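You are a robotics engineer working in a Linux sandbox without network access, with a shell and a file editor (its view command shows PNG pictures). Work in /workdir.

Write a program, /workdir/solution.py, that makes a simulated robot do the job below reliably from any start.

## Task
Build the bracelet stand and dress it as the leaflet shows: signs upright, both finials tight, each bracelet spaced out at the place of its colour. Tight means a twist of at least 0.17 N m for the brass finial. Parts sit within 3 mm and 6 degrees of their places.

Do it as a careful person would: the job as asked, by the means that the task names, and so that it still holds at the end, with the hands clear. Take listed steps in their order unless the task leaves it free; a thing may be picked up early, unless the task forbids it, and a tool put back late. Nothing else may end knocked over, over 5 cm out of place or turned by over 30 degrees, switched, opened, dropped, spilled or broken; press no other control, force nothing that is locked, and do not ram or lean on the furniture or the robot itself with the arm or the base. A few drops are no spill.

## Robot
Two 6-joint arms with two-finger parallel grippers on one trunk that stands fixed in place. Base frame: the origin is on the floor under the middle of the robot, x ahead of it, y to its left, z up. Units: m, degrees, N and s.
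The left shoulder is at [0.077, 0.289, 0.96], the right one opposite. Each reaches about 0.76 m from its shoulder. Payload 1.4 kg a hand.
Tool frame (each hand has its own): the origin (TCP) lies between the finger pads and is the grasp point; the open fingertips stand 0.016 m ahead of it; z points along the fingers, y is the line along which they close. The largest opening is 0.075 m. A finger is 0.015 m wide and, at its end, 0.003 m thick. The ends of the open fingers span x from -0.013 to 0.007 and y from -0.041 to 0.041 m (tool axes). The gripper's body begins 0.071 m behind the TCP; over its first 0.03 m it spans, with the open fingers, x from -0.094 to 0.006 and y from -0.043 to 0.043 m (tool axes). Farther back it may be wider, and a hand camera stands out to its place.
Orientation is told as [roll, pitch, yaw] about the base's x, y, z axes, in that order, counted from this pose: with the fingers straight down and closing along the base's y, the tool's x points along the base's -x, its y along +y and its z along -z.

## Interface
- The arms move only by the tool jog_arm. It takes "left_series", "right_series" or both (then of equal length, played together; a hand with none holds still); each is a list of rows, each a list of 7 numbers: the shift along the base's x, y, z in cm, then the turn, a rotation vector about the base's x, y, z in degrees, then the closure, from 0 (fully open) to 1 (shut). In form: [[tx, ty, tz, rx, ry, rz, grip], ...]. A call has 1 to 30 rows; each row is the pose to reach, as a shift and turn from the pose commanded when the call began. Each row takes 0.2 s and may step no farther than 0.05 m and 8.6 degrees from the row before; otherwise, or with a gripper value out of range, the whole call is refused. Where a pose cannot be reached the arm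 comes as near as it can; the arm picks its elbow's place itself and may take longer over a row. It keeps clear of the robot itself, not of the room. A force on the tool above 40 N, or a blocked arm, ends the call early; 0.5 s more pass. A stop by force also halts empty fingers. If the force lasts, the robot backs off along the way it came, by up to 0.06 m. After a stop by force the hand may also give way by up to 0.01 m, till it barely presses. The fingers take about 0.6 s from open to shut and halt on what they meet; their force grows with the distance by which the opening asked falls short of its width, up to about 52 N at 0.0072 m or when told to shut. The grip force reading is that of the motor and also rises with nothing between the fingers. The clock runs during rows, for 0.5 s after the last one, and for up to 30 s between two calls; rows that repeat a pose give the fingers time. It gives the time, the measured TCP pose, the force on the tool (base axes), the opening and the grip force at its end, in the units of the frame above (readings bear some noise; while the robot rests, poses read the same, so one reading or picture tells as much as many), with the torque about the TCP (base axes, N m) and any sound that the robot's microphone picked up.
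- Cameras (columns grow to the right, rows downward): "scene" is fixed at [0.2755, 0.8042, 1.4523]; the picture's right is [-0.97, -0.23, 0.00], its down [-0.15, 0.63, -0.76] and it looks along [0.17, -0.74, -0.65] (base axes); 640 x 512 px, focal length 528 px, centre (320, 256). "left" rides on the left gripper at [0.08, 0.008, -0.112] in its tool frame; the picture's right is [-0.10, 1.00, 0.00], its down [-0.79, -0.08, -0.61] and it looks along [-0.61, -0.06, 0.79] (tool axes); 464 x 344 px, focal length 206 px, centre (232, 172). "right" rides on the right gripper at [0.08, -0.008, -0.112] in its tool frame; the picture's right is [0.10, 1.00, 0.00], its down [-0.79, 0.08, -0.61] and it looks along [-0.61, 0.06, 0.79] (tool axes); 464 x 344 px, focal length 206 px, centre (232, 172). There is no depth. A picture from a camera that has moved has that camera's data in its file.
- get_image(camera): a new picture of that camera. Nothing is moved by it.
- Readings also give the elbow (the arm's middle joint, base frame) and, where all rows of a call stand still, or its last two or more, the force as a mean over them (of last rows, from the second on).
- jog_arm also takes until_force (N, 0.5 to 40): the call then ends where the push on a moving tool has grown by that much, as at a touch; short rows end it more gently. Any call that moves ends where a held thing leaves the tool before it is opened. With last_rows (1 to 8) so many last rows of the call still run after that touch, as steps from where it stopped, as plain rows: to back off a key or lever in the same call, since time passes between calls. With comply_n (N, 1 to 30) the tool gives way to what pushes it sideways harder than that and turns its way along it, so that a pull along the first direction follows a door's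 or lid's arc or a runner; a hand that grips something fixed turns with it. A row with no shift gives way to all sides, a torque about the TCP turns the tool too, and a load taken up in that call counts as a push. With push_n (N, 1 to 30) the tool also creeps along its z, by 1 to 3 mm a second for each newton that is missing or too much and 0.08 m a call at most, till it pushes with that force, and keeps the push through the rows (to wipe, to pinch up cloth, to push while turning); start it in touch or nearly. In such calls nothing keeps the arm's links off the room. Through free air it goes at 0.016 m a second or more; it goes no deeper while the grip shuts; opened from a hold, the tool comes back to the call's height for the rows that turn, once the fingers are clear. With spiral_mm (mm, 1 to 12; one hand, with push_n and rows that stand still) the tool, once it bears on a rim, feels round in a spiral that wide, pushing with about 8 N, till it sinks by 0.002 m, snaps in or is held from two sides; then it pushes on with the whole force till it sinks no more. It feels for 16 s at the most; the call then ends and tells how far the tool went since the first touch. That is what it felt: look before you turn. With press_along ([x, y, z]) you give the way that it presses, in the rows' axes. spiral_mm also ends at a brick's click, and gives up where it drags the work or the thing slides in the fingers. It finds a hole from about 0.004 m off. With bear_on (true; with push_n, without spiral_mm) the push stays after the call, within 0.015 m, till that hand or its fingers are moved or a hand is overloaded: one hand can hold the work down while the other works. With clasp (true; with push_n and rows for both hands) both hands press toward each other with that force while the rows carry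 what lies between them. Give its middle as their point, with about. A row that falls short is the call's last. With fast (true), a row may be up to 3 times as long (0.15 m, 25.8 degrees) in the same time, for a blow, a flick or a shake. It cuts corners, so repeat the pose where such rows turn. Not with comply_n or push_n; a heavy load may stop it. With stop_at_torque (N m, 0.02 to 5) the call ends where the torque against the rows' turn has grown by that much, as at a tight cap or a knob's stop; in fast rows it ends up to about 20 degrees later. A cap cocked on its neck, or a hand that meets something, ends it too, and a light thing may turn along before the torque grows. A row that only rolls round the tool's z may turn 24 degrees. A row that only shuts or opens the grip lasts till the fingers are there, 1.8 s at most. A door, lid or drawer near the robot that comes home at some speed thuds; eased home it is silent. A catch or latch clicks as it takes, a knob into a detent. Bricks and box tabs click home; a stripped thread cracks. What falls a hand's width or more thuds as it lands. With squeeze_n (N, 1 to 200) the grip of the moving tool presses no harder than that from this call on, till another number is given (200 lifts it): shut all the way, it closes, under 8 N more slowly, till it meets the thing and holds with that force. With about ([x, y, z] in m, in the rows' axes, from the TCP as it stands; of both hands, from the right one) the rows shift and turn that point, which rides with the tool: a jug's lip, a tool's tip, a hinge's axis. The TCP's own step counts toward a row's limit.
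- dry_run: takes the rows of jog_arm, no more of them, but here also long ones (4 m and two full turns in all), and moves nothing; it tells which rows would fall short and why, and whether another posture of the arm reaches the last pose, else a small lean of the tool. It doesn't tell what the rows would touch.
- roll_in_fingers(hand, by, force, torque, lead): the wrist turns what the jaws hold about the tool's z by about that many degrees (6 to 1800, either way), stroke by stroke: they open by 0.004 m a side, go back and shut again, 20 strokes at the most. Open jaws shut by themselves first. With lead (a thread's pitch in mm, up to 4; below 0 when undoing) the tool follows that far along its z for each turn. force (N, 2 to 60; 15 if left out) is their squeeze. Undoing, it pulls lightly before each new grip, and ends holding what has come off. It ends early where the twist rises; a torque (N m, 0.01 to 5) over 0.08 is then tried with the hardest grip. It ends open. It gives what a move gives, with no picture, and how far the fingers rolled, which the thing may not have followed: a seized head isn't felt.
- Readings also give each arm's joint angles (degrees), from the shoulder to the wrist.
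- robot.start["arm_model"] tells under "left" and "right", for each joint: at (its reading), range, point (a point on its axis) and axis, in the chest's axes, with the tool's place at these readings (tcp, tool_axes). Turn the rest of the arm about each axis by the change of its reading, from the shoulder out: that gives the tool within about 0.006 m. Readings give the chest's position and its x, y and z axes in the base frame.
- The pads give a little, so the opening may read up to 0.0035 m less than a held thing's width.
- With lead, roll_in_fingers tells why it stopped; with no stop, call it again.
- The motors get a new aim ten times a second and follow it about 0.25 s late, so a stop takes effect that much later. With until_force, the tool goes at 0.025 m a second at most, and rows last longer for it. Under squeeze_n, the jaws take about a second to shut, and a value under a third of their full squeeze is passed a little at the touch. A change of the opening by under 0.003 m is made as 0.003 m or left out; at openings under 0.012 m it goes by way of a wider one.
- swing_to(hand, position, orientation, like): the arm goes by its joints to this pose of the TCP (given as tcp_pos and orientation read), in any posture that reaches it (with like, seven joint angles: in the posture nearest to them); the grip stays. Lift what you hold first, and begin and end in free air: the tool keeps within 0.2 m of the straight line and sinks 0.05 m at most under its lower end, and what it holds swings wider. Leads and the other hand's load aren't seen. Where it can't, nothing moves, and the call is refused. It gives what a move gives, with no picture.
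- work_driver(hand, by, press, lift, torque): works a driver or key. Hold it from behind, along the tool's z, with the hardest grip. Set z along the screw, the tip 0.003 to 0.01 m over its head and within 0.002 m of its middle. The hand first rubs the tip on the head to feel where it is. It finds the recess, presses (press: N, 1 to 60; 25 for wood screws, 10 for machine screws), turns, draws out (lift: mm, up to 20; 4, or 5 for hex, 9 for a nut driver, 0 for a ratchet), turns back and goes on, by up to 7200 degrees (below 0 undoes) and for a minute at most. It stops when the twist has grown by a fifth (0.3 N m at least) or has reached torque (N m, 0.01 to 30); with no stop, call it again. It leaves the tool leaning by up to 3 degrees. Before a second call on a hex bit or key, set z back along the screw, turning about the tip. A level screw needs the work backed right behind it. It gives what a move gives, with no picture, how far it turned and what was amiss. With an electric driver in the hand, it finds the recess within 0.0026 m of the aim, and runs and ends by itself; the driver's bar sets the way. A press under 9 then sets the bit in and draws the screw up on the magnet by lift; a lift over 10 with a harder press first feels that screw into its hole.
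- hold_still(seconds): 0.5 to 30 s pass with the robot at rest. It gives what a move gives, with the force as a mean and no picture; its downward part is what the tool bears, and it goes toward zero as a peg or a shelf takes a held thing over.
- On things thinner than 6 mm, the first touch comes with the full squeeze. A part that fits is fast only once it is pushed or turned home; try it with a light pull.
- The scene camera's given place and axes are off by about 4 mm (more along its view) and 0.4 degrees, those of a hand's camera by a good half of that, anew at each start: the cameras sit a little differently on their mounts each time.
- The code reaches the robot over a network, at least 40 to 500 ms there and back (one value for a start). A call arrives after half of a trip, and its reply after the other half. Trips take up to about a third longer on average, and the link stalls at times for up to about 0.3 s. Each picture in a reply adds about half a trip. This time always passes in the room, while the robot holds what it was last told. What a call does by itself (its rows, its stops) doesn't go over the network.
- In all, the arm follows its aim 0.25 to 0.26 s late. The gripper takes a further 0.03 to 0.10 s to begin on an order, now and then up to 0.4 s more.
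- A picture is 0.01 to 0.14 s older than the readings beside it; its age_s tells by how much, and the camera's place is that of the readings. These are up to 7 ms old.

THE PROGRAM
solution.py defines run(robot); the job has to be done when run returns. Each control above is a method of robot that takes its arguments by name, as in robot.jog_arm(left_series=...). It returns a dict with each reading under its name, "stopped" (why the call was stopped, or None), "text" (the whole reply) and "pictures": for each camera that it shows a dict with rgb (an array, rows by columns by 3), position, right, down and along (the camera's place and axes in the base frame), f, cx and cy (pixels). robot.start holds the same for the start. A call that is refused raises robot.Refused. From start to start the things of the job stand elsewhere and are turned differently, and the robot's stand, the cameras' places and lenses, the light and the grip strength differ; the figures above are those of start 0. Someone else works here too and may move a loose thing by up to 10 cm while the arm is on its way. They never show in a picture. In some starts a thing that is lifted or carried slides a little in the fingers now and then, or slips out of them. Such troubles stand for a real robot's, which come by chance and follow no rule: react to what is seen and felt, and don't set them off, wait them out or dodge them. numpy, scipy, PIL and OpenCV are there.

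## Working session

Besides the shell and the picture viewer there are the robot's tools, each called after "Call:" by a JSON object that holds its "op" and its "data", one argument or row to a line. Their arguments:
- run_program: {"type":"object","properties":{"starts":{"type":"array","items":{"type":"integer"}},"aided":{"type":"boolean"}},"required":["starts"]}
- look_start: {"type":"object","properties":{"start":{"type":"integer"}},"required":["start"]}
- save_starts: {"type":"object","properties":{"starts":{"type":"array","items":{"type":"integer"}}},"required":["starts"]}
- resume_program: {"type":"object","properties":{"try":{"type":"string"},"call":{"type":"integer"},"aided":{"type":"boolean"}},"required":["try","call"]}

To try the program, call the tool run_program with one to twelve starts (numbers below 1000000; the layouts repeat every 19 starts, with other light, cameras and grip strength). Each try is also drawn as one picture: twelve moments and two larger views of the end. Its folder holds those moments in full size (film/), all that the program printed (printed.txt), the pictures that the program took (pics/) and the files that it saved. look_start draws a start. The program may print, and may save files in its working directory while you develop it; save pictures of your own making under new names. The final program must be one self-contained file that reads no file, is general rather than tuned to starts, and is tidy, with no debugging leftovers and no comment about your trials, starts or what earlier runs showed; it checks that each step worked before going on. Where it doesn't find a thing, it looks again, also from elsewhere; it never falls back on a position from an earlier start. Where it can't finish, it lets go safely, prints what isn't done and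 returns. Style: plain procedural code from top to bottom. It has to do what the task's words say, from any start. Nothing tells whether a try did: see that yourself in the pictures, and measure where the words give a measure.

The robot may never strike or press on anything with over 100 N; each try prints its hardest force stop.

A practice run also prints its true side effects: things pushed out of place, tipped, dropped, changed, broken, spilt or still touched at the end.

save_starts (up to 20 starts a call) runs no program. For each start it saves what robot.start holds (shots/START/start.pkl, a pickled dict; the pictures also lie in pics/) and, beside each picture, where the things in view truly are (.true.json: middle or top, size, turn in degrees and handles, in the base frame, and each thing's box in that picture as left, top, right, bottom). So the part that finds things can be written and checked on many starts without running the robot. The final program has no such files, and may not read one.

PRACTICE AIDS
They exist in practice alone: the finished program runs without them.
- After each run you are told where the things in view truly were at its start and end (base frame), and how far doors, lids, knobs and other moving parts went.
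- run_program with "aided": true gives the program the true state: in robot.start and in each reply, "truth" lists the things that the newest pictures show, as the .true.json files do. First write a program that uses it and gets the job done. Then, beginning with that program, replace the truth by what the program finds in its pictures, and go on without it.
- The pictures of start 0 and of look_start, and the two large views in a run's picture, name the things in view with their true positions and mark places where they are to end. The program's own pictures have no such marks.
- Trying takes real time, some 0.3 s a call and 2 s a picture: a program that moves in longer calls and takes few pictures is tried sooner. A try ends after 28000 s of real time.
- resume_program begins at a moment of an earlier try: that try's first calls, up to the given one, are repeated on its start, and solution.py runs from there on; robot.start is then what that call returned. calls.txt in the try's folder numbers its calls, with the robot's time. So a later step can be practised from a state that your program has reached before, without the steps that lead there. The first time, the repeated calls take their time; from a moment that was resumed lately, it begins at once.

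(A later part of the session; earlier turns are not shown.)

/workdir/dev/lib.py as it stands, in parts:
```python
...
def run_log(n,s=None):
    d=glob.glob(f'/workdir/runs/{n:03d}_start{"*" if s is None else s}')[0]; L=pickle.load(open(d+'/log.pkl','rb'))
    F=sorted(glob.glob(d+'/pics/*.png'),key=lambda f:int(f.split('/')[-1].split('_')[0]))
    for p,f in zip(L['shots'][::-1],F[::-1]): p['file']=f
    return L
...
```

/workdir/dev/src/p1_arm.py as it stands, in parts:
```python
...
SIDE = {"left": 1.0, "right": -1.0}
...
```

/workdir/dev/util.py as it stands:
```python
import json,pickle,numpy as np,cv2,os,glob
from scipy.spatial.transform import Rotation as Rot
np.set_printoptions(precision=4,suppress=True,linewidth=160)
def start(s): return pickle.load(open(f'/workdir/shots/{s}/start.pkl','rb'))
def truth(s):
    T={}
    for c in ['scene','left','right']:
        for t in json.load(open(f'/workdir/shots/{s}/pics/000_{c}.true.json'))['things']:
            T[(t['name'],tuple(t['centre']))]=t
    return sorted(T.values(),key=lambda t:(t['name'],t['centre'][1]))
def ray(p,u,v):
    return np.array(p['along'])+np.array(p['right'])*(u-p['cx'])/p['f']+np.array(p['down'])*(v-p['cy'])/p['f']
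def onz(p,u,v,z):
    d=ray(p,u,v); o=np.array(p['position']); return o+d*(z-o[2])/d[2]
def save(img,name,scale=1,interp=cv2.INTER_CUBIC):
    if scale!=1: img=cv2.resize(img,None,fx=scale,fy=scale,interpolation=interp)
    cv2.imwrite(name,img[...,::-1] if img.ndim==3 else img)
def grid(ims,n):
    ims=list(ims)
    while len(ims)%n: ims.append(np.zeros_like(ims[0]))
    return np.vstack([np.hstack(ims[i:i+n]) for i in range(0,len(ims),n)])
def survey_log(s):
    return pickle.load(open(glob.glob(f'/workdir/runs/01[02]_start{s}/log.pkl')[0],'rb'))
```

```bash
cd /workdir/dev; cat src/pb_fit.py src/pc_screw.py src/pd_job.py
```

```text
# ---------------------------------------------------------------- fitting parts together

# How a kind goes in: the corner that leads (mm), and along x and y: the tilt toward it, how far aside of its mate it comes down (mm)
# and the force (N) with which it then slides up to it. The last two are negative where the held part has the hole.
ENTRIES = {"sign": ((2, 27, -27), (14, 8), (1.2, 2.5, 0), (1.1, 1.4, 0)), "post": ((10, 10, 0), (8, 8), (3.5, 3.5, 0), (1, 1, 0)),
           "collar": ((11, 11, -4.5), (9, 9), (-2, -2, 0), (-1.2, -1.2, 0)), "bar": ((7.5, 7.5, -23), (8, 8), (-2.5, -2.5, 0), (-1.4, -1.4, 0)),
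           "finial": ((2, 2, -11), (11, 11), (-1.8, -1.8, 0), (-1, -1, 0))}
WAYS = np.array([[1, 1, 0], [1, -1, 0], [-1, 1, 0], [-1, -1, 0]])
# A post leans in its socket by this share of its height before it resists.
POST_PLAY = 0.045
# The entry in stages: rows; shares of the way aside and of the mate's play; height (mm); shares of both tilts; shares of both
# sideways forces; and the downward force (N).
ENTRY_STAGES = [(0, 1, 0, 4, 1, 1, 0, 0, 0), (4, 1, 0, -3, 1, 1, 0, 0, 0), (2, 1, 0, -3, 1, 1, 0, 0, 2.5),
                (4, -0.3, -1, -3, 1, 1, 1.2, 1.2, 2.5), (2, -0.3, -1, -4, 1, 1, 1.2, 1.2, 2.5),
                (5, -0.3, -1, -4, 0, 1, 1, 1.8, 2), (1, -0.3, -1, -4, 0, 1, 1, 1.8, 2),
                (6, -0.3, -1, -5, 0, 0, 0.7, 1.3, 2.5), (3, 0, -0.3, -6, 0, 0, 0.2, 0.3, 3.5)]


def stages(*keys):
    """Values, one a row, that go evenly from each key (rows, values...) to the next."""
    keys = np.array(keys, float)
    return np.stack([np.interp(np.arange(1, keys[:, 0].sum() + 1), np.cumsum(keys[:, 0]), column) for column in keys[:, 1:].T], -1)


def entry_poses(entry, mouth, way):
    """Poses of a part about the mouth of its place, row by row, the forces on its leading corner, and that corner."""
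    corner, (along, across), aside, force, play = entry
    rows, corner = stages(*ENTRY_STAGES), (way + UP) * corner / 1000
    places = rows[:, 2:3] * UP + (rows[:, 1:2] * play - rows[:, :1] * aside) * way
    tilts = pose(rot(rows[:, [4, 3, 3]] * [-way[1] * across, way[0] * along, 0]))
    forces = (rows[:, [5, 6, 6]] * force * way) @ mouth[:3, :3].T - rows[:, 7:] * UP
    return mouth @ pose(p=corner + places / 1000) @ tilts @ pose(p=-corner), forces, corner


def best_ways(hand, entry, mouth, post):
    """The corners toward which the held part can be tilted, first the one with the most room."""
    costs = []
    for way in WAYS:
        poses = entry_poses(entry, mouth, way)[0][::3]
        q = joints_for(hand, poses @ inv(ARMS[hand]["hold"]))
        room = min(arm_room(hand, q, ARMS[hand]["width"], [post]).min(), thing_room(THINGS[ARMS[hand]["held"]]["kind"], poses, [post or "base"]).min())
        costs.append(strain(q).max() + 100 * max(0.015 - room, 0) if room > 0 else np.inf)
    dbg("ways", np.array(costs))
    return [WAYS[k] for k in np.argsort(costs) if np.isfinite(costs[k])]


def catch(robot, hand, entry, mouth, way):
    """Dip one corner into its mate, slide up to it and straighten, first one way and then the other.
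    Gives how deep (m) the part then is."""
    poses, forces, corner = entry_poses(entry, mouth, way)
    carry(robot, hand, poses[0], 0.008)
    dbg("catch", way[:2], (put(inv(mouth) @ held_pose(hand), [corner])[0] - corner) * 1000)
    for part in np.split(np.arange(len(poses)), [6, 12, 18]):
        press(robot, hand, poses[part], np.c_[forces, 0 * forces][part], corner)
        reached = put(inv(mouth) @ held_pose(hand), [corner])[0] - corner
        dbg("   ..", reached * 1000, turn_of(inv(mouth) @ held_pose(hand)))
        if (reached * way * np.sign(entry[3])).max() > 0.007 + entry[4] / 1000:
            return 0.0
    return -reached[2]


def entry_for(step):
    """A kind's entry, widened by how far (mm) its post leans at that height."""
    corner, tilts, aside, force = ENTRIES[step["family"]]
    play = POST_PLAY * (SHAFT[step["post"]] + TENON * (step["family"] != "collar")) if step["post"] else 0
    return corner, tilts, np.array(aside) - play / 2 * (step["family"] != "finial"), force, play


def anchor(robot, hand, mate):
    """The pose that takes a part of the stand from where it is noted to where this hand's camera sees it.
    The base stands in for a part that is hidden."""
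    view, thing, base = glance(robot, hand, mate, "base"), THINGS[mate], THINGS["base"]["pose"]
    if ARMS[hand]["held"]:
        see_hold(hand, view["picture"])
    seen, share, count, _ = refine("base", base, [view], [3, 3, 2, 0.5, 0.5, 1], 5)
    offset = seen @ inv(base) if share > 0.6 else np.eye(4)
    dbg("base", off(offset @ thing["pose"], thing["pose"]), share, count)
    if mate != "base":
        seen, merit = track(thing["kind"], offset @ thing["pose"], [view], [2, 2, 1, 1, 1, 1.5])
        dbg("mate", off(seen @ shift(z=SHAFT.get(mate, 0) / 1000), thing["pose"] @ shift(z=SHAFT.get(mate, 0) / 1000)), merit)
        offset = seen @ inv(thing["pose"]) if merit > 0.4 else offset
    return offset


def enter_mouth(robot, hand, goal, step):
    """Lead the held part into or over its mate, by another corner at each try. Gives how deep (m) it then is."""
    entry, mouth = entry_for(step), goal @ shift(z=step["depth"])
    if not (ways := best_ways(hand, entry, mouth, step["post"])):
        raise RuntimeError("no room to tilt it")
    if step["post"]:
        carry(robot, hand, mouth @ shift(z=0.004), 0.008)
    return catch(robot, hand, entry, mouth, ways[step["attempt"] % len(ways)])


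def insert(robot, hand, P, step, mate):
    """Set a sign or post into the base, or a collar or bar over its post. Tells whether it went home."""
    goal = anchor(robot, hand, mate) @ P
    return enter_mouth(robot, hand, goal, step) > 0.006 and sink(robot, hand, goal, 5) < 0.003


def withdraw(robot, hand, hover, out):
    """Take the held part straight off its place, and back to where it set out."""
    relax(robot, hand)
    way, now = unit(out), held_pose(hand)
    if abs(way[2]) < 0.5:
        carry(robot, hand, now := moved(now, (hover - now)[2, 3] * UP), 0.006)
    carry(robot, hand, moved(now, ((hover - now)[:3, 3] @ way) * way), 0.006)
    carry(robot, hand, hover)


def hang(robot, hand, P, step, mate):
    """Lower a bracelet onto its bar, and again with a corrected aim till it is at its place."""
    along, bias = THINGS["base"]["pose"][:3, :3] @ unit(step["out"]), 0.0
    for left in range(6)[::-1]:
        goal = anchor(robot, hand, mate) @ P
        carry(robot, hand, moved(goal, -bias * along - SAG - 0.001 * UP), 0.004)
        miss = (held_pose(hand) - goal)[:3, 3] @ along
        dbg("hung", off(held_pose(hand), goal), bias * 1000)
        if abs(miss) < 0.0008 or not left:
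            break
        bias += 0.7 * miss
        carry(robot, hand, moved(goal, 0.012 * along), 0.005)


def thread(robot, hand, P, step, mate):
    """Pass a bracelet over the end of its bar and along to its place. Tells whether it went on."""
    out, goal = THINGS["base"]["pose"][:3, :3] @ step["out"], anchor(robot, hand, mate) @ P
    carry(robot, hand, moved(goal, out - 0.008 * unit(out)), 0.008)
    dbg("mouth", off(held_pose(hand), moved(goal, out)))
    carry(robot, hand, moved(goal, 0.012 * unit(out)), 0.008)
    if (held_pose(hand) - goal)[:3, 3] @ unit(out) > 0.018:
        return False
    hang(robot, hand, P, step, mate)
    return True


# ---------------------------------------------------------------- screwing a finial on

TURNING_GRASP = pinches(spin(), 0, -8, (35,), 24)[0]
THREAD_LENGTH, THREAD_PITCH = 0.0053, 0.0008
# The twist asked for, and the most that the joints' friction adds to its reading (N m).
TIGHT, TWIST_FRICTION = 0.17, 0.1


def is_fast(robot, hand, mate):
    """Try with a light pull whether the held finial is on its thread: then it hardly rises, or its bar rises with it."""
    relax(robot, hand)
    start, bar = held_pose(hand), anchor(robot, hand, mate) @ THINGS[mate]["pose"]
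    carry(robot, hand, moved(start, 0.011 * UP), 0.004)
    views, lift = [glance(robot, hand, mate)], held_pose(hand) @ inv(start)
    stayed, rose = [closeness("bar", refine("bar", T, views, [1, 1, 0.5, 1, 1, 1], 3)[0], views) for T in (bar, lift @ bar)]
    dbg("pull", off(held_pose(hand), start), stayed, rose)
    if fast := (held_pose(hand) - start)[2, 3] < 0.004 or rose > stayed:
        sink(robot, hand, start, 4)
    return fast


def set_on_stud(robot, hand, P, step, mate):
    """Set a finial on its stud. Tells whether the thread took it; one that drops right down belongs on the other post."""
    goal, finial = anchor(robot, hand, mate) @ P, THINGS[ARMS[hand]["held"]]
    finial["turns"] = 0.0
    height = sink(robot, hand, goal, 3) if enter_mouth(robot, hand, goal, step) > 0.002 else step["depth"]
    if abs(height - THREAD_LENGTH) < 0.002 or is_fast(robot, hand, mate):
        return True
    if height < THREAD_LENGTH:
        finial["misfit"] = step["post"]
    return False


def about_stud(goal, height, yaws):
    """Poses of a finial that stands so high above its place, at these turns."""
    return moved(goal @ pose(rot(np.asarray(yaws, float)[:, None] * UP)), height * UP)


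def stroke_of(hand, goal, name, mate):
    """The longest run of turns, clockwise from above, through which the hand can follow a finial."""
    yaws = np.arange(180, -181, -5)
    q = joints_for(hand, about_stud(goal, 0.0, yaws) @ TURNING_GRASP[0])
    fine = np.maximum(strain(q), strain(joints_for(hand, about_stud(goal, 0.045, yaws) @ TURNING_GRASP[0]))) < 1.1
    fine[fine] = arm_room(hand, q[fine], 0.04, [name], [mate]) > 0.006
    run = max(np.split(np.arange(len(yaws)), np.nonzero(~fine)[0]), key=len)
    return yaws[run[fine[run]]]


def turn_on_stud(robot, hand, goal, turns, yaw, force=0.0):
    """Turn the hand about the stud to that yaw, bearing down with that force on a finial that has had so many turns."""
    now, height = yaw_of(inv(goal) @ held_pose(hand)), max(THREAD_LENGTH - THREAD_PITCH * turns, 0) + 0.0005
    yaws = np.linspace(now, yaw, int(abs(yaw - now) / 6.5) + 3)[1:]
    press(robot, hand, about_stud(goal, height, yaws), np.tile(force * DOWNWARD, (len(yaws), 1)), (0, 0, -0.011))


def tighten(robot, step, mate):
    """Screw a finial down, stroke by stroke, till it has twice resisted with more than the twist that is asked for."""
    finial, P = THINGS[step["by"]], THINGS["base"]["pose"] @ step["place"]
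    hand, yaws = max([(hand, stroke_of(hand, P, step["by"], mate)) for hand in SIDE], key=lambda stroke: len(stroke[1]))
    if len(yaws) < 8:
        raise RuntimeError("no room to turn it")
    arm, stops, resisted = ARMS[hand], np.linspace(yaws[0], yaws[-1], len(yaws) // 12 + 2), 0
    dbg("tighten", hand, stops)
    make_way(robot, hand)
    grip(robot, hand, 0.04)
    travel(robot, hand, joints_for(hand, about_stud(P, 0.045, stops)[0] @ TURNING_GRASP[0]))
    goal, arm["hold"] = anchor(robot, hand, mate) @ P, inv(TURNING_GRASP[0])
    carry(robot, hand, about_stud(goal, THREAD_LENGTH, stops)[0], 0.006)
    while resisted < 2:
        turn_on_stud(robot, hand, goal, finial["turns"], stops[0])
        grip(robot, hand, 0.0, 45)
        if abs(arm["width"] - 0.024) > 0.004:
            raise RuntimeError("it isn't between the fingers")
        if finial["turns"] > 13:
            if not is_fast(robot, hand, mate):
                finial.update(state="held", misfit=step["post"])
                arm["held"], arm["grasp"], step["by"] = step["by"], TURNING_GRASP, None
                glide(robot, hand, moved(tool_of(hand), LIFT / 2))
            finial["turns"] = 6.0
            raise RuntimeError("it doesn't get tight")
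        for start, stop in zip(stops, stops[1:]) if finial["turns"] > 4.5 else [stops[[0, -1]]]:
            if resisted < 2:
                finial["turns"] += (start - stop) / 360
                turn_on_stud(robot, hand, goal, finial["turns"], stop, 1)
                resisted += finial["turns"] > 5.5 and arm["twist"] > TIGHT + TWIST_FRICTION
                dbg("   turn", finial["turns"], off(held_pose(hand), about_stud(goal, 0, [stop])[0]), arm["twist"])
        relax(robot, hand)
        grip(robot, hand, 0.04)
    glide(robot, hand, moved(tool_of(hand), LIFT))


# ---------------------------------------------------------------- the job

def built():
    return ["base"] + [name for name, thing in THINGS.items() if thing["state"] == "placed"]


def spare_for(step):
    return 0.007 if step["family"] == "sign" else 0.016


def mate_of(step):
    P = THINGS["base"]["pose"] @ step["place"]
    return min((name for name in built() if THINGS[name]["kind"] == step["mate"]), key=lambda name: gap(THINGS[name]["pose"], P)[0])


def stations_on_stand(name, step, grasps):
    base = THINGS["base"]["pose"]
    return stations(name, base @ step["place"], grasps, base[:3, :3] @ step["out"], spare_for(step), built())


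def suits(name, step):
    thing = THINGS[name]
    return step["part"] in (name, thing["kind"]) and thing["state"] != "placed" and thing.get("misfit", "") != step["post"]


def fetch(robot, step):
    """Pick up a part for this step with a grasp that also serves at its place, or make such a grasp possible."""
    names = [name for name in THINGS if suits(name, step)]
    wanted = {name: stations_on_stand(name, step, grasps_of(name, True)) for name in names}
    if not any(wanted.values()):
        raise RuntimeError("no hand can put it in its place")
    picks = {name: stations(name, THINGS[name]["pose"], usable(wanted[name])) for name in names}
    name = min(names, key=lambda name: cheapest(picks[name], wanted[name])[1])
    if key := cheapest(picks[name], wanted[name])[0]:
        take(robot, name, key, picks[name][key])
    else:
        park(robot, name, wanted[name], [plan_of(THINGS["base"]["pose"])])


def deliver(robot, hand, step):
    """Take the held part to its place and fit it, or put it down if it is held amiss."""
    arm, name, base = ARMS[hand], ARMS[hand]["held"], THINGS["base"]["pose"]
    found = stations_on_stand(name, step, {(hand, 0): arm["grasp"]})
    if found and suits(name, step):
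        (_, P, back, _), out = found[hand, 0], base[:3, :3] @ step["out"]
        travel(robot, hand, joints_for(hand, moved(P, out) @ inv(arm["hold"])))
        dbg("MARK", "hover " + step["part"], hand, P, back)
        fit = {"bracelet": thread, "finial": set_on_stud}.get(step["family"], insert)
        for step["attempt"] in range(4):
            try:
                fitted = fit(robot, hand, P, step, mate_of(step))
            except RuntimeError as trouble:
                if has_lost(hand):
                    raise
                print(f"{step['part']}: {trouble}")
                fitted = fit is set_on_stud and is_fast(robot, hand, mate_of(step))
            if fitted:
                step["by"] = name
                return let_go(robot, hand, moved(P, -SAG * (fit is thread)), back, spare_for(step), "placed")
            withdraw(robot, hand, moved(P, out), out)
            if not suits(name, step):
                return
    park(robot, name, stations_on_stand(name, step, grasps_of(name, True)), [plan_of(base)])


def rehang(robot, step):
    """Take a bracelet that hangs beside its place, and hang it anew."""
    name, place = step["by"], THINGS["base"]["pose"] @ step["place"]
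    if not (found := stations(name, THINGS[name]["pose"], grasps_of(name, True), SAG, 0.01, built())):
        raise RuntimeError("no hand can shift it")
    key = min(found, key=lambda key: found[key][0])
    if take(robot, name, key, found[key], SAG):
        P = min(place @ HANDLING["bracelet"][2], key=lambda P: gap(P, held_pose(key[0]))[1])
        hang(robot, key[0], P, step, mate_of(step))
        let_go(robot, key[0], moved(P, -SAG), found[key][2], 0.01, "placed")


def is_in_place(robot, step):
    """Look whether a part is where it belongs."""
    name, mate, hangs = step["by"], mate_of(step), step["family"] == "bracelet"
    thing, hand = THINGS[name], min(SIDE, key=lambda hand: gap(tool_of(hand), THINGS[name]["pose"])[0])
    offset, place = anchor(robot, hand, mate), moved(THINGS["base"]["pose"] @ step["place"], -SAG * hangs)
    spread = [4, 1.5, 0.2, 1, 1, 2] if hangs else [2] * 6
    seen, merit = track(thing["kind"], offset @ place, [glance(robot, hand, name)], spread, offset @ place)
    miss = inv(offset @ place) @ seen
    dbg("CHECK", name, miss[:3, 3] * 1000, turn_of(miss), merit)
    dbg("TRUE", step)
    if hangs and abs(miss[0, 3]) > 0.0015:
        thing["pose"] = place @ miss
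        rehang(robot, step)
        return False
    return True


def next_step(todo):
    """The first step that is open; of two finials, the one that is in the hand goes first."""
    held = holding() and ARMS[holding()]["held"]
    return next((step for step in todo if step["family"] == todo[0]["family"] and held and suits(held, step) and not step["by"]), todo[0])


def advance(robot, step):
    """Do the next thing that a step needs. Tells whether the step is then done."""
    if not step["by"] and not holding():
        fetch(robot, step)
    if not step["by"] and holding():
        deliver(robot, holding(), step)
    if step["by"] and step["family"] == "finial":
        tighten(robot, step, mate_of(step))
    return bool(step["by"]) and is_in_place(robot, step)


def assemble(robot, todo):
    """Work through the steps, with further tries after any mishap; those that are done leave the list."""
    while todo and (step := next_step(todo))["tries"] < 10:
        step["tries"] += 1
        dbg("MARK", "step " + step["part"], todo)
        try:
            recover(robot)
            if advance(robot, step):
                todo[:] = [other for other in todo if other is not step]
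        except (RuntimeError, robot.Refused) as trouble:
            print(f"{step['part']}: {trouble}")


def stand_clear(robot):
    """Put down what is still held, and take both arms away from the stand."""
    recover(robot, False)
    if hand := holding():
        put_aside(robot, ARMS[hand]["held"], [plan_of(THINGS["base"]["pose"])])
    for hand in SIDE:
        make_way(robot, hand)


def run(robot):
    todo = leaflet_steps()
    for arm in ARMS.values():
        arm.update(grip=0.0, held=None)
    note(robot.start)
    try:
        for hand in SIDE:
            swing(robot, hand, posture(hand, *SURVEY[0]))
        look_round(robot)
        face_base(robot)
        clear_round(robot)
        assemble(robot, todo)
    except (RuntimeError, robot.Refused) as trouble:
        print(trouble)
    try:
        stand_clear(robot)
    except (RuntimeError, robot.Refused) as trouble:
        print(trouble)
    print("Not done: " + ", ".join(step["part"] for step in todo) if todo else "The stand is built and dressed.")
```

```bash
cd /workdir/dev; cat hold2.py; cat hold1.py; cat lib.py; ls -la /tmp/o.png; cat ed.py; cat mk.py
```

```text
from lib import *
ims=[]
for n,s,i in [(54,5,116),(54,5,117),(54,5,122),(54,5,123),(54,3,70),(54,12,67),(53,1,16),(54,6,78),(54,9,73),(54,9,74),(54,5,128),(53,1,9)]:
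    p=run_log(n,s)['shots'][i]; v=shot_view(p); h=p['cam']; T=v['eye']@inv(camera_on(h)); k=p['things'][p['held']]['kind']
    ims.append(zoom(v,[(k,T@p['hold'])],put(T,[[0,0,.005]])[0],.07 if 'post' in k else .048,380,1.3))
save(grid(ims,4),'/tmp/o.png')
from lib import *
np.set_printoptions(precision=1,suppress=True,linewidth=200)
rng=np.random.default_rng(0)
for n,s in eval(sys.argv[1]):
    L=run_log(n,s); last=None
    for i,p in enumerate(L['shots']):
        if not p.get('held') or p['held']=='base': last=None; continue
        k=0 if last!=p['held'] else k+1; last=p['held']
        if k>1: continue
        v=shot_view(p); h=p['cam']; THINGS.clear(); THINGS.update(p['things']); a=ARMS[h]; kind=THINGS[p['held']]['kind']; a.update(q=v['picture']['q'],way=0.)
        down=-tool_of(h)[2,:3]; pad=pose(rot([0, np.degrees(np.arctan2(down[0], down[2])), 0]), PAD[0])
        def go(hold):
            a.update(held=p['held'],hold=hold,width=p['w'],grasp=(None,p['w'],0)); r=see_hold(h,v['picture']); return r,a['hold'],closeness(kind,a['hold'],[view_of(v['picture'],camera_on(h))])
        r,H,m=go(p['hold']); o='%d %3d %-12s %.2f>%.2f %s'%(s,i,p['held'][:12],LAST[3],m,('SLID ' if r else '')+str(LAST[1][[0,2,4]]) if abs(LAST[1]).max()>.01 else '')
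        e=[]
        for j in range(5):
            d=nudge(np.array([rng.normal()*(1+3*(j==4)),0,rng.uniform(3,13),0,rng.normal()*8*(j%2),0])); r2,H2,m2=go(pad@inv(d)@inv(pad)@H); x=off(H2@SHAPES[kind]['middle'],H@SHAPES[kind]['middle']); e.append('%.1f/%.0f'%(np.linalg.norm(x[:3]),np.linalg.norm(x[3:])))
        print(o,*e,flush=True)
import sys,time; sys.path.insert(0,'/workdir/dev')
from util import *
for _f in sorted(glob.glob('/workdir/dev/src/p*.py')): exec(compile(open(_f).read(),_f,'exec'))
bare=view_of
def overlay(view,items,k=2,mask=False):
    pic=view['picture']; im=cv2.resize(np.clip(pic['smooth'],0,255).astype(np.uint8),None,fx=k,fy=k,interpolation=cv2.INTER_CUBIC)
    if mask: im[cv2.resize(pic['free'].astype(np.uint8),None,fx=k,fy=k,interpolation=cv2.INTER_NEAREST)==0,0]+=60
    for kind,T in items:
        f=trace(view,kind,T,2)
        if f:
            for u in project(pic,put(inv(view['eye'])@T,f['points'])): cv2.circle(im,tuple(np.int32((u+.5)*k)),max(1,k//3),(0,255,0),-1)
    return im[::-1,::-1]
def true_things(s):
    out=[]
    for t in truth(s):
        n=t['name']; c=np.array(t['centre']); y=t['yaw']
        if 'base' in n: out.append(('base',pose(rot([0,0,y+90]),[c[0],c[1],.768])))
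        elif 'post' in n: out.append((n.split()[0]+' post',pose(rot([0,0,y+90]),[c[0],c[1],.746])))
        elif 'collar' in n: out.append(('collar',pose(rot([0,0,y]),c)))
        elif 'velvet' in n: out.append(('bar',pose(rot([0,0,y]),c)))
        elif 'bracelet' in n: out.append(('bracelet',pose(rot([0,0,y])@rot([0,t['tilt'],0]),c)))
    S=sorted([t['centre'] for t in truth(s) if 'sign' in t['name']])
    if len(S)==3: out+=[(k+' sign',pose(p=c)) for k,c in zip(('red','cream','black'),S)]
    return out
def oldcam(h,p,q,way,tau,mount):
    T=forward(h,q+p[:6]+p[17:23]*way+p[23:29]*tau+p[29:35]*np.tanh(tau/.1)); sh=pose(p=shoulder(h))
    return sh@pose(rot([p[9],p[10],0]),p[6:9]/1000)@inv(sh)@T@pose(rot(p[11:14]),p[14:17]/1000)@mount
def true_views(s):
    CAL=pickle.load(open('/tmp/cal.pkl','rb')); OUT=pickle.load(open('/tmp/sight.pkl','rb')); L,M=survey_log(s); V=[]
    for h in SIDE:
        o=OUT[s,h]; W=[]
        for x in o['S']:
            p=L[x['i']]; pic=develop(p,h,o['mount'],p['w'],p['way']); W.append(bare(pic,oldcam(h,CAL[s,h],x['q'],x['way'],x['tau'],o['mount'])))
        t=np.vstack([table_pixels(v['picture'],v['eye']) for v in W]); t=t[t[:,2]>np.percentile(t[:,2],45)]; cast=np.median(t,0)
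        for v in W: balance(v['picture'],v['eye'],cast)
        V+=W
    return V
def more_things(s):
    T=true_things(s); d=dict(T)
    T.append(('holder',pose(p=np.r_[(d['short post'][:2,3]+d['tall post'][:2,3])/2,.753]))); T.append(('rack',pose(p=np.r_[d["cream sign"][:2,3],.752])))
    return T
def crop(v,items,at,size=.09,k=6):
    X=put(inv(v['eye']),[at])[0]; u=project(v['picture'],X); r=int(size*206/X[2]); 
    if not in_sight(v['picture'],X,u)[0]: return None
    im=overlay(v,items,k)[::-1,::-1]; return cv2.resize(cv2.getRectSubPix(np.ascontiguousarray(im),(2*r*k,2*r*k),tuple((u+.5)*k)),(460,460),interpolation=cv2.INTER_AREA)[::-1,::-1]
def load_survey(s):
    L,M=survey_log(s); P=[]
    for h in SIDE:
        fit_mount(h,[develop(p,h,CAMERA_MOUNT[h],p['w'],p['way']) for p in L if p['cam']==h and p['w']>.07])
        P+=[develop(p,h,ARMS[h]['mount'],p['w'],p['way']) for p in L if p['cam']==h]
    return P
def cal_views(s):
    """views by the program's own calibration, and the pose that takes truth into that frame"""
    P=load_survey(s)
    if not os.path.exists(f'/tmp/c{s}.pkl'):
        B=calibrate(P); pickle.dump((B,{h:dict(ARMS[h]) for h in SIDE}),open(f'/tmp/c{s}.pkl','wb'))
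    B,A=pickle.load(open(f'/tmp/c{s}.pkl','rb'))
    for h in SIDE: ARMS[h].update(A[h]); fit_cast(h,[p for p in P if p['hand']==h])
    return [view_of(p,eye_of(p),[('trunk',np.eye(4))]) for p in P],B,B@inv(dict(true_things(s))['base'])
LAST=[]
def dbg(*a): LAST[:]=a
def run_log(n,s=None):
    d=glob.glob(f'/workdir/runs/{n:03d}_start{"*" if s is None else s}')[0]; L=pickle.load(open(d+'/log.pkl','rb'))
    F=sorted(glob.glob(d+'/pics/*.png'),key=lambda f:int(f.split('/')[-1].split('_')[0]))
    for p,f in zip(L['shots'][::-1],F[::-1]): p['file']=f
    return L
def shot_view(p,cov=()):
    if 'rgb' not in p: p['rgb']=cv2.imread(p['file'])[...,::-1].copy()
    h=p['cam']; ARMS[h].update(p['arm']); pic=develop(p,h,ARMS[h]['mount'],p['w'],p['way'])
    if 'cast' in ARMS[h]: balance(pic,eye_of(pic),ARMS[h]['cast'])
    return view_of(pic,eye_of(pic),cov)
def zoom(v,items,at,size=.05,px=300,gain=1):
    X=put(inv(v['eye']),[at])[0]; u=project(v['picture'],X); r=size*v['picture']['f']/X[2]; k=px/(2*r)
    M=np.array([[k,0,px/2-k*u[0]],[0,k,px/2-k*u[1]]]); im=np.clip(255*(cv2.warpAffine(v['picture']['smooth'],M,(px,px),flags=cv2.INTER_CUBIC).clip(0)*gain/255)**.8,0,255).astype(np.uint8)
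    for kind,T in items:
        f=trace(v,kind,T,2)
        if f:
            for w in project(v['picture'],put(inv(v['eye'])@T,f['points'])): cv2.circle(im,tuple(np.int32(np.round(M@[w[0],w[1],1]))),1,(0,255,0),-1)
    return im[::-1,::-1]
def load_run(n,s,count=None):
    L=run_log(n,s); P=[]
    for h in SIDE: ARMS[h].update([p for p in L['shots'] if p['cam']==h][-1]['arm'])
    for p in L['shots'][:count]:
        h=p['cam']; P.append(develop(p,h,ARMS[h]['mount'],p['w'],p['way'])); balance(P[-1],eye_of(P[-1]),ARMS[h]['cast'])
    return L,P
def report(s,things=None,least=0):
    things=things or THINGS; W=things['base']['pose']@inv(dict(true_things(s))['base']); o=''
    for n,t in things.items():
        c=[gap(t['pose'],W@T)[0]*1000 for k,T in more_things(s) if k==t['kind']]
        if n not in('trunk','base','unknown') and (not c or min(c)>least): o+='%s(%d,%d,%d)%s '%(n.replace('bracelet','b'),*t['pose'][:3,3]*1000,'e%.0f'%min(c) if c else '')
    print(s,o)
import copy
def world(s):
    st=copy.deepcopy(pickle.load(open('/workdir/dev/worlds.pkl','rb'))[s][2]); THINGS.clear(); THINGS.update(st['things']); TABLE[:]=st['table']
    for h in SIDE: ARMS[h].clear(); ARMS[h].update(st['arms'][h])
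COL={'teal':(0,150,150),'blue':(0,0,255),'purple':(150,0,200),'red':(255,0,0),'orange':(255,140,0),'yellow':(220,200,0),'green':(0,180,0),'white':(150,150,150)}
def draw(k=330,label=''):
    im=np.full((int(.8*k),int(1.4*k),3),255,np.uint8); f=lambda p:(int((.7-p[1])*k),int((.9-p[0])*k))
    cv2.rectangle(im,f(TABLE[0]),f(TABLE[1]),(200,200,200))
    for n,t in THINGS.items():
        for p in put(t['pose'],SHAPES[t['kind']]['edges'][:,:3]): cv2.circle(im,f(p),0,COL.get(n.split()[0],(0,0,0)),-1)
    cv2.putText(im,label,(3,14),0,.5,(0,0,0)); return im
_world=world
def world(s):
    _world(s)
    for n,t in THINGS.items():
        t['tried']=[]
        if t['kind'] in HANDLING: set_down(t)
def off(A,B): return np.r_[(A-B)[:3,3]*1000,turn_of(A@inv(B))]
-rw-r--r-- 1 agent agent 1881650 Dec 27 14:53 /tmp/o.png
def sub(f,a,b,n=1):
    f='/workdir/dev/src/'+f if '/' not in f else f
    s=open(f).read(); assert s.count(a)==n,(f,a,s.count(a)); open(f,'w').write(s.replace(a,b))
"""mk.py RUN[:START] [mark index]: list marks, or copy one to /tmp/mark.pkl and tell the call to resume at"""
import sys,glob,pickle
r=sys.argv[1].split(':'); d=glob.glob('/workdir/runs/%03d_start%s'%(int(r[0]),r[1] if len(r)>1 else '*'))[0]; L=pickle.load(open(d+'/log.pkl','rb'))
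last=int(open(d+'/calls.txt').read().strip().split('\n')[-1].split()[0].rstrip('.:')); first=last-len(L['calls'])
if len(sys.argv)<3: print([(i,m[0],first+m[1]) for i,m in enumerate(L['marks'])])
else: m=L['marks'][int(sys.argv[2])]; pickle.dump(m,open('/tmp/mark.pkl','wb')); print(d.split('/')[-1],m[0],'call',first+m[1])
```

View /tmp/o.png

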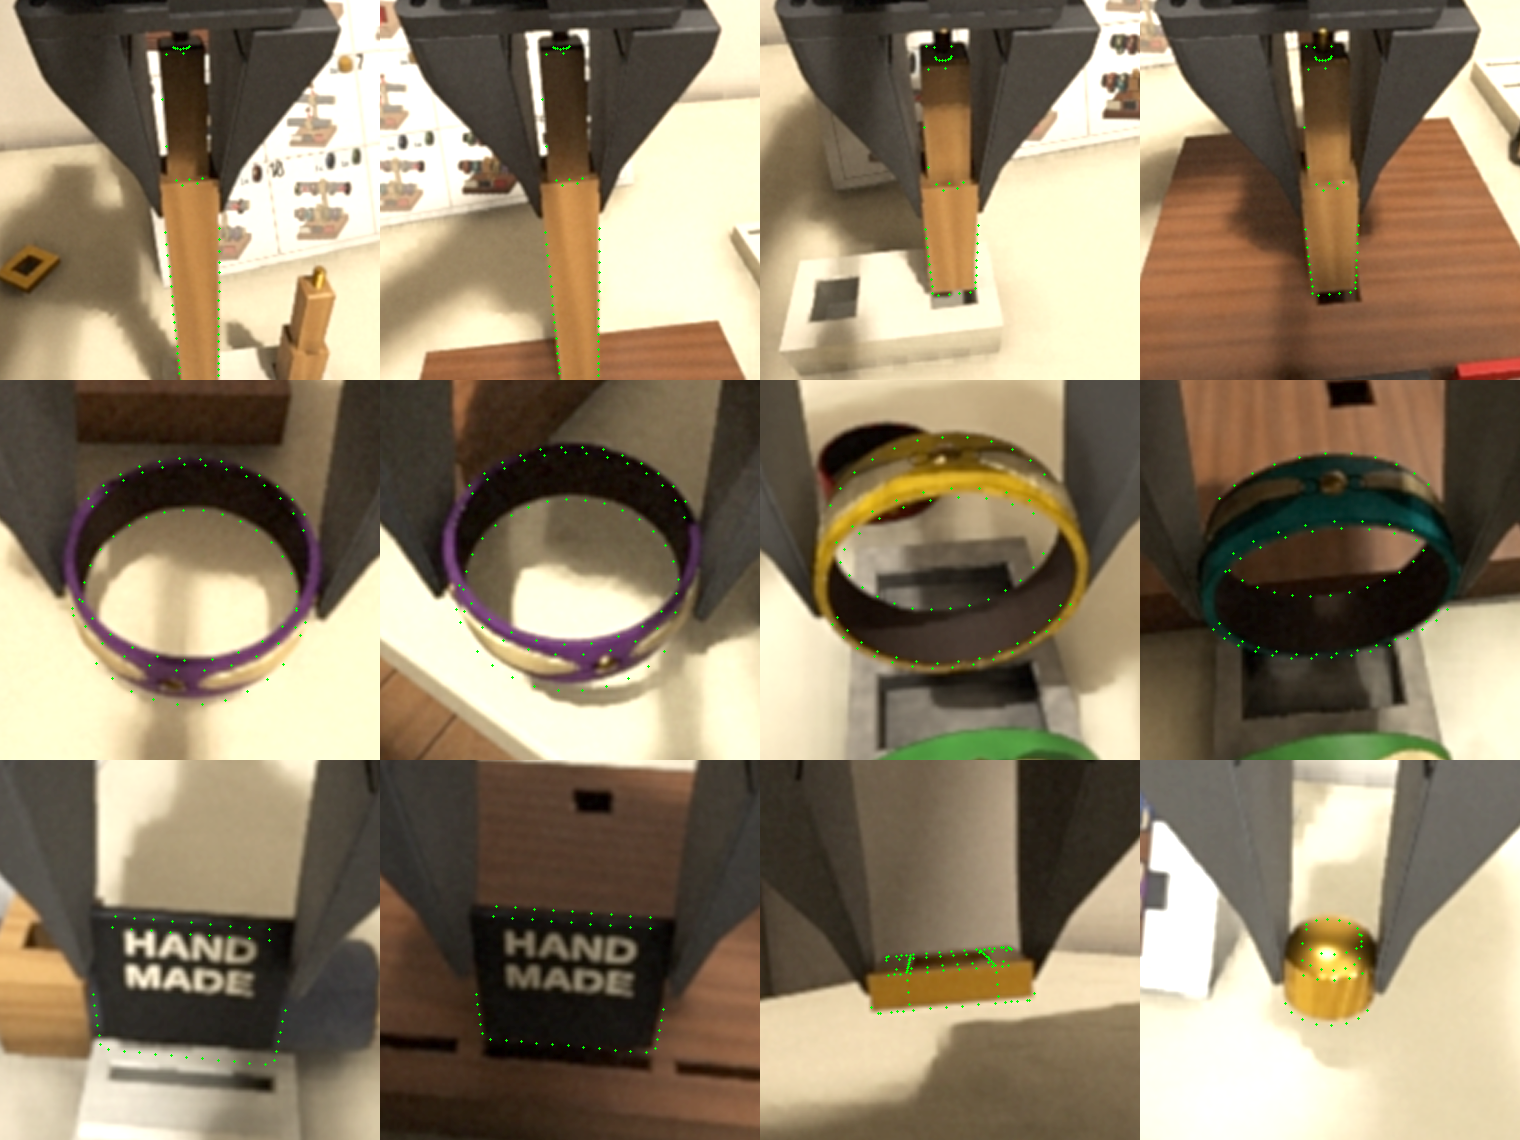

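```bash
cd /workdir/dev; export OMP_NUM_THREADS=1 OPENBLAS_NUM_THREADS=1; cat > slip1.py <<'E'
from lib import *
import re
for s in (3,5,6,9,12,14,17):
    L=run_log(54,s); C=L['calls']
    T=[c[2]['time_s'] for c in C if c[0]!='pic']
    print(s,'calls',len(C),'shots',len(L['shots']),'robot time',T[-1])
    for i,c in enumerate(C):
        if c[0]!='pic' and c[2].get('stopped'):
            print('  ',i,c[0],c[2]['stopped'])
            if 'left the' in c[2]['stopped']:
                for j in range(i-5,i+4):
                    d=C[j]
                    if d[0]=='pic': print('      pic'); continue
                    r=d[2]; print('     ',j,d[0],len(d[3] or []),r['time_s'],[(np.round(r[h+'_tcp_pos'],3).tolist(),r[h+'_width'],r[h+'_grasp_force']) for h in SIDE],{k:v for k,v in r.items() if 'sound' in k or 'heard' in k})
E
python slip1.py; ls -la --time-style=full-iso /workdir/runs/054_start*/printed.txt /workdir/runs/053_start1/printed.txt; ls -la --time-style=full-iso /workdir/runs/054_start5 | head -20; tail -30 /workdir/runs/054_start5/printed.txt
```

```text
3 calls 222 shots 75 robot time 633.2
5 calls 752 shots 186 robot time 1931.2
   658 jog_arm stopped in row 11 (right hand): the held thing left the tool; the commanded pose is now the measured one
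      pic
      654 jog_arm 8 1711.4 [([0.17, 0.52, 1.051], 0.0618, 0.0), ([0.478, -0.447, 0.763], 0.0437, 0.1)] {}
      655 jog_arm 3 1712.9 [([0.17, 0.52, 1.051], 0.0618, 0.1), ([0.478, -0.447, 0.763], 0.0238, 56.2)] {}
      656 jog_arm 9 1715.4 [([0.17, 0.52, 1.051], 0.0618, 0.0), ([0.478, -0.446, 0.8], 0.0238, 56.5)] {}
      pic
      658 jog_arm 25 1728.0 [([0.17, 0.52, 1.051], 0.0618, 0.1), ([0.434, -0.271, 0.888], 0.0, 43.4)] {}
      659 swing_to 0 1728.9 [([0.17, 0.52, 1.051], 0.0618, 0.0), ([0.434, -0.271, 0.887], 0.0, 42.7)] {}
      660 jog_arm 10 1731.6 [([0.17, 0.52, 1.051], 0.0618, 0.0), ([0.404, -0.344, 0.895], 0.0, 43.6)] {}
      pic
6 calls 244 shots 79 robot time 656.2
9 calls 536 shots 126 robot time 1246.3
   160 jog_arm stopped in row 14 (left hand): the held thing left the tool; the commanded pose is now the measured one
      155 jog_arm 8 405.1 [([0.357, 0.074, 0.781], 0.0437, 0.1), ([0.17, -0.52, 1.051], 0.0, 37.4)] {}
      156 jog_arm 3 406.6 [([0.357, 0.074, 0.781], 0.0274, 52.2), ([0.17, -0.52, 1.051], 0.0, 36.9)] {}
      157 jog_arm 16 410.3 [([0.379, 0.063, 0.78], 0.0277, 52.3), ([0.17, -0.52, 1.051], 0.0, 37.4)] {}
      158 jog_arm 12 413.3 [([0.401, 0.032, 0.781], 0.0277, 52.0), ([0.17, -0.52, 1.051], 0.0, 37.6)] {}
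      159 jog_arm 12 416.3 [([0.408, -0.005, 0.781], 0.0277, 51.7), ([0.17, -0.52, 1.051], 0.0, 37.3)] {}
      160 jog_arm 14 419.8 [([0.526, -0.051, 0.812], 0.0, 40.3), ([0.17, -0.52, 1.051], 0.0, 37.2)] {}
      161 swing_to 0 420.6 [([0.525, -0.052, 0.812], 0.0, 39.1), ([0.17, -0.52, 1.051], 0.0, 36.9)] {}
      162 jog_arm 3 421.7 [([0.525, -0.052, 0.813], 0.0, 40.2), ([0.17, -0.52, 1.051], 0.0, 38.3)] {}
      163 jog_arm 3 423.1 [([0.525, -0.052, 0.813], 0.0141, 0.0), ([0.17, -0.52, 1.051], 0.0, 37.2)] {}
12 calls 409 shots 102 robot time 1123.6
14 calls 169 shots 67 robot time 449.0
17 calls 405 shots 101 robot time 1030.9
   151 jog_arm stopped in row 17 (right hand): the arm was blocked; the commanded pose is now the measured one
-rw-r--r-- 1 agent agent  7011 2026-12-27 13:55:03.841310362 +0000 /workdir/runs/053_start1/printed.txt
-rw-r--r-- 1 agent agent  5941 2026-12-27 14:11:24.433351722 +0000 /workdir/runs/054_start12/printed.txt
-rw-r--r-- 1 agent agent  5196 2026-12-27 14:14:21.277359181 +0000 /workdir/runs/054_start14/printed.txt
-rw-r--r-- 1 agent agent  5391 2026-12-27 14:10:41.761349922 +0000 /workdir/runs/054_start17/printed.txt
-rw-r--r-- 1 agent agent  3034 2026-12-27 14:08:03.105343230 +0000 /workdir/runs/054_start3/printed.txt
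-rw-r--r-- 1 agent agent 18238 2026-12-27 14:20:15.273374112 +0000 /workdir/runs/054_start5/printed.txt
-rw-r--r-- 1 agent agent  3614 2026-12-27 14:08:34.941344573 +0000 /workdir/runs/054_start6/printed.txt
-rw-r--r-- 1 agent agent 14995 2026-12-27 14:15:37.813362409 +0000 /workdir/runs/054_start9/printed.txt
total 4160
drwxr-xr-x  4 agent agent    4096 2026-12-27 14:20:56.853375865 +0000 .
drwxr-xr-x 96 agent agent    4096 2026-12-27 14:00:49.993324962 +0000 ..
-rw-r--r--  1 agent agent   15644 1970-01-01 00:00:00.000000000 +0000 calls.txt
drwxr-xr-x  2 agent agent    4096 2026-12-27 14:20:56.613375855 +0000 film
-rw-r--r--  1 agent agent 1321457 1970-01-01 00:00:00.000000000 +0000 film.png
-rw-r--r--  1 agent agent 2732986 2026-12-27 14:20:15.321374114 +0000 log.pkl
drwxr-xr-x  2 agent agent   20480 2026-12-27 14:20:06.214192785 +0000 pics
-rw-r--r--  1 agent agent   18238 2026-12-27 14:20:15.273374112 +0000 printed.txt
-rw-r--r--  1 agent agent  120549 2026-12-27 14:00:37.988259326 +0000 solution.py
  base [0.1 0.1 -0.0 0.0 -0.0 0.1] 0.6216 34
  mate [0.1 0.3 0.4 0.2 -0.4 0.6] 0.4205
finial: it isn't between the fingers
@ 43 step finial call 720 shot 181 cpu 118
  tighten right [105.0 55.0 5.0 -45.0]
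  base [0.0 0.0 0.0 0.0 0.0 0.0] 0.5263 35
  mate [-0.2 -0.2 0.1 0.1 -0.2 0.8] 0.3887
finial: it isn't between the fingers
@ 44 step finial call 726 shot 182 cpu 118
  tighten right [105.0 55.0 5.0 -45.0]
  base [0.0 0.0 0.0 0.0 0.0 0.0] 0.4865 34
  mate [0.6 -0.3 0.1 0.1 -0.2 0.7] 0.4049
finial: it isn't between the fingers
@ 45 step finial call 732 shot 183 cpu 118
  tighten right [105.0 55.0 5.0 -45.0]
  base [0.0 0.0 0.0 0.0 0.0 0.0] 0.5405 34
  mate [0.2 -0.7 -0.2 0.2 0.1 0.7] 0.3694
finial: it isn't between the fingers
@ 46 step finial call 738 shot 184 cpu 118
  tighten right [105.0 55.0 5.0 -45.0]
  base [0.0 0.0 0.0 0.0 0.0 0.0] 0.6 32
  mate [0.6 0.5 0.2 0.1 0.2 0.3] 0.3238
finial: it isn't between the fingers
@ 47 step finial call 744 shot 185 cpu 119
  tighten right [105.0 55.0 5.0 -45.0]
  base [0.0 0.0 0.0 0.0 0.0 0.0] 0.5526 35
  mate [0.5 0.0 0.1 0.1 0.1 0.3] 0.314
finial: it isn't between the fingers
Not done: finial, finial, yellow bracelet, teal bracelet, purple bracelet, orange bracelet, white bracelet, red bracelet, blue bracelet, green bracelet
END calls 752 cpu 119
```

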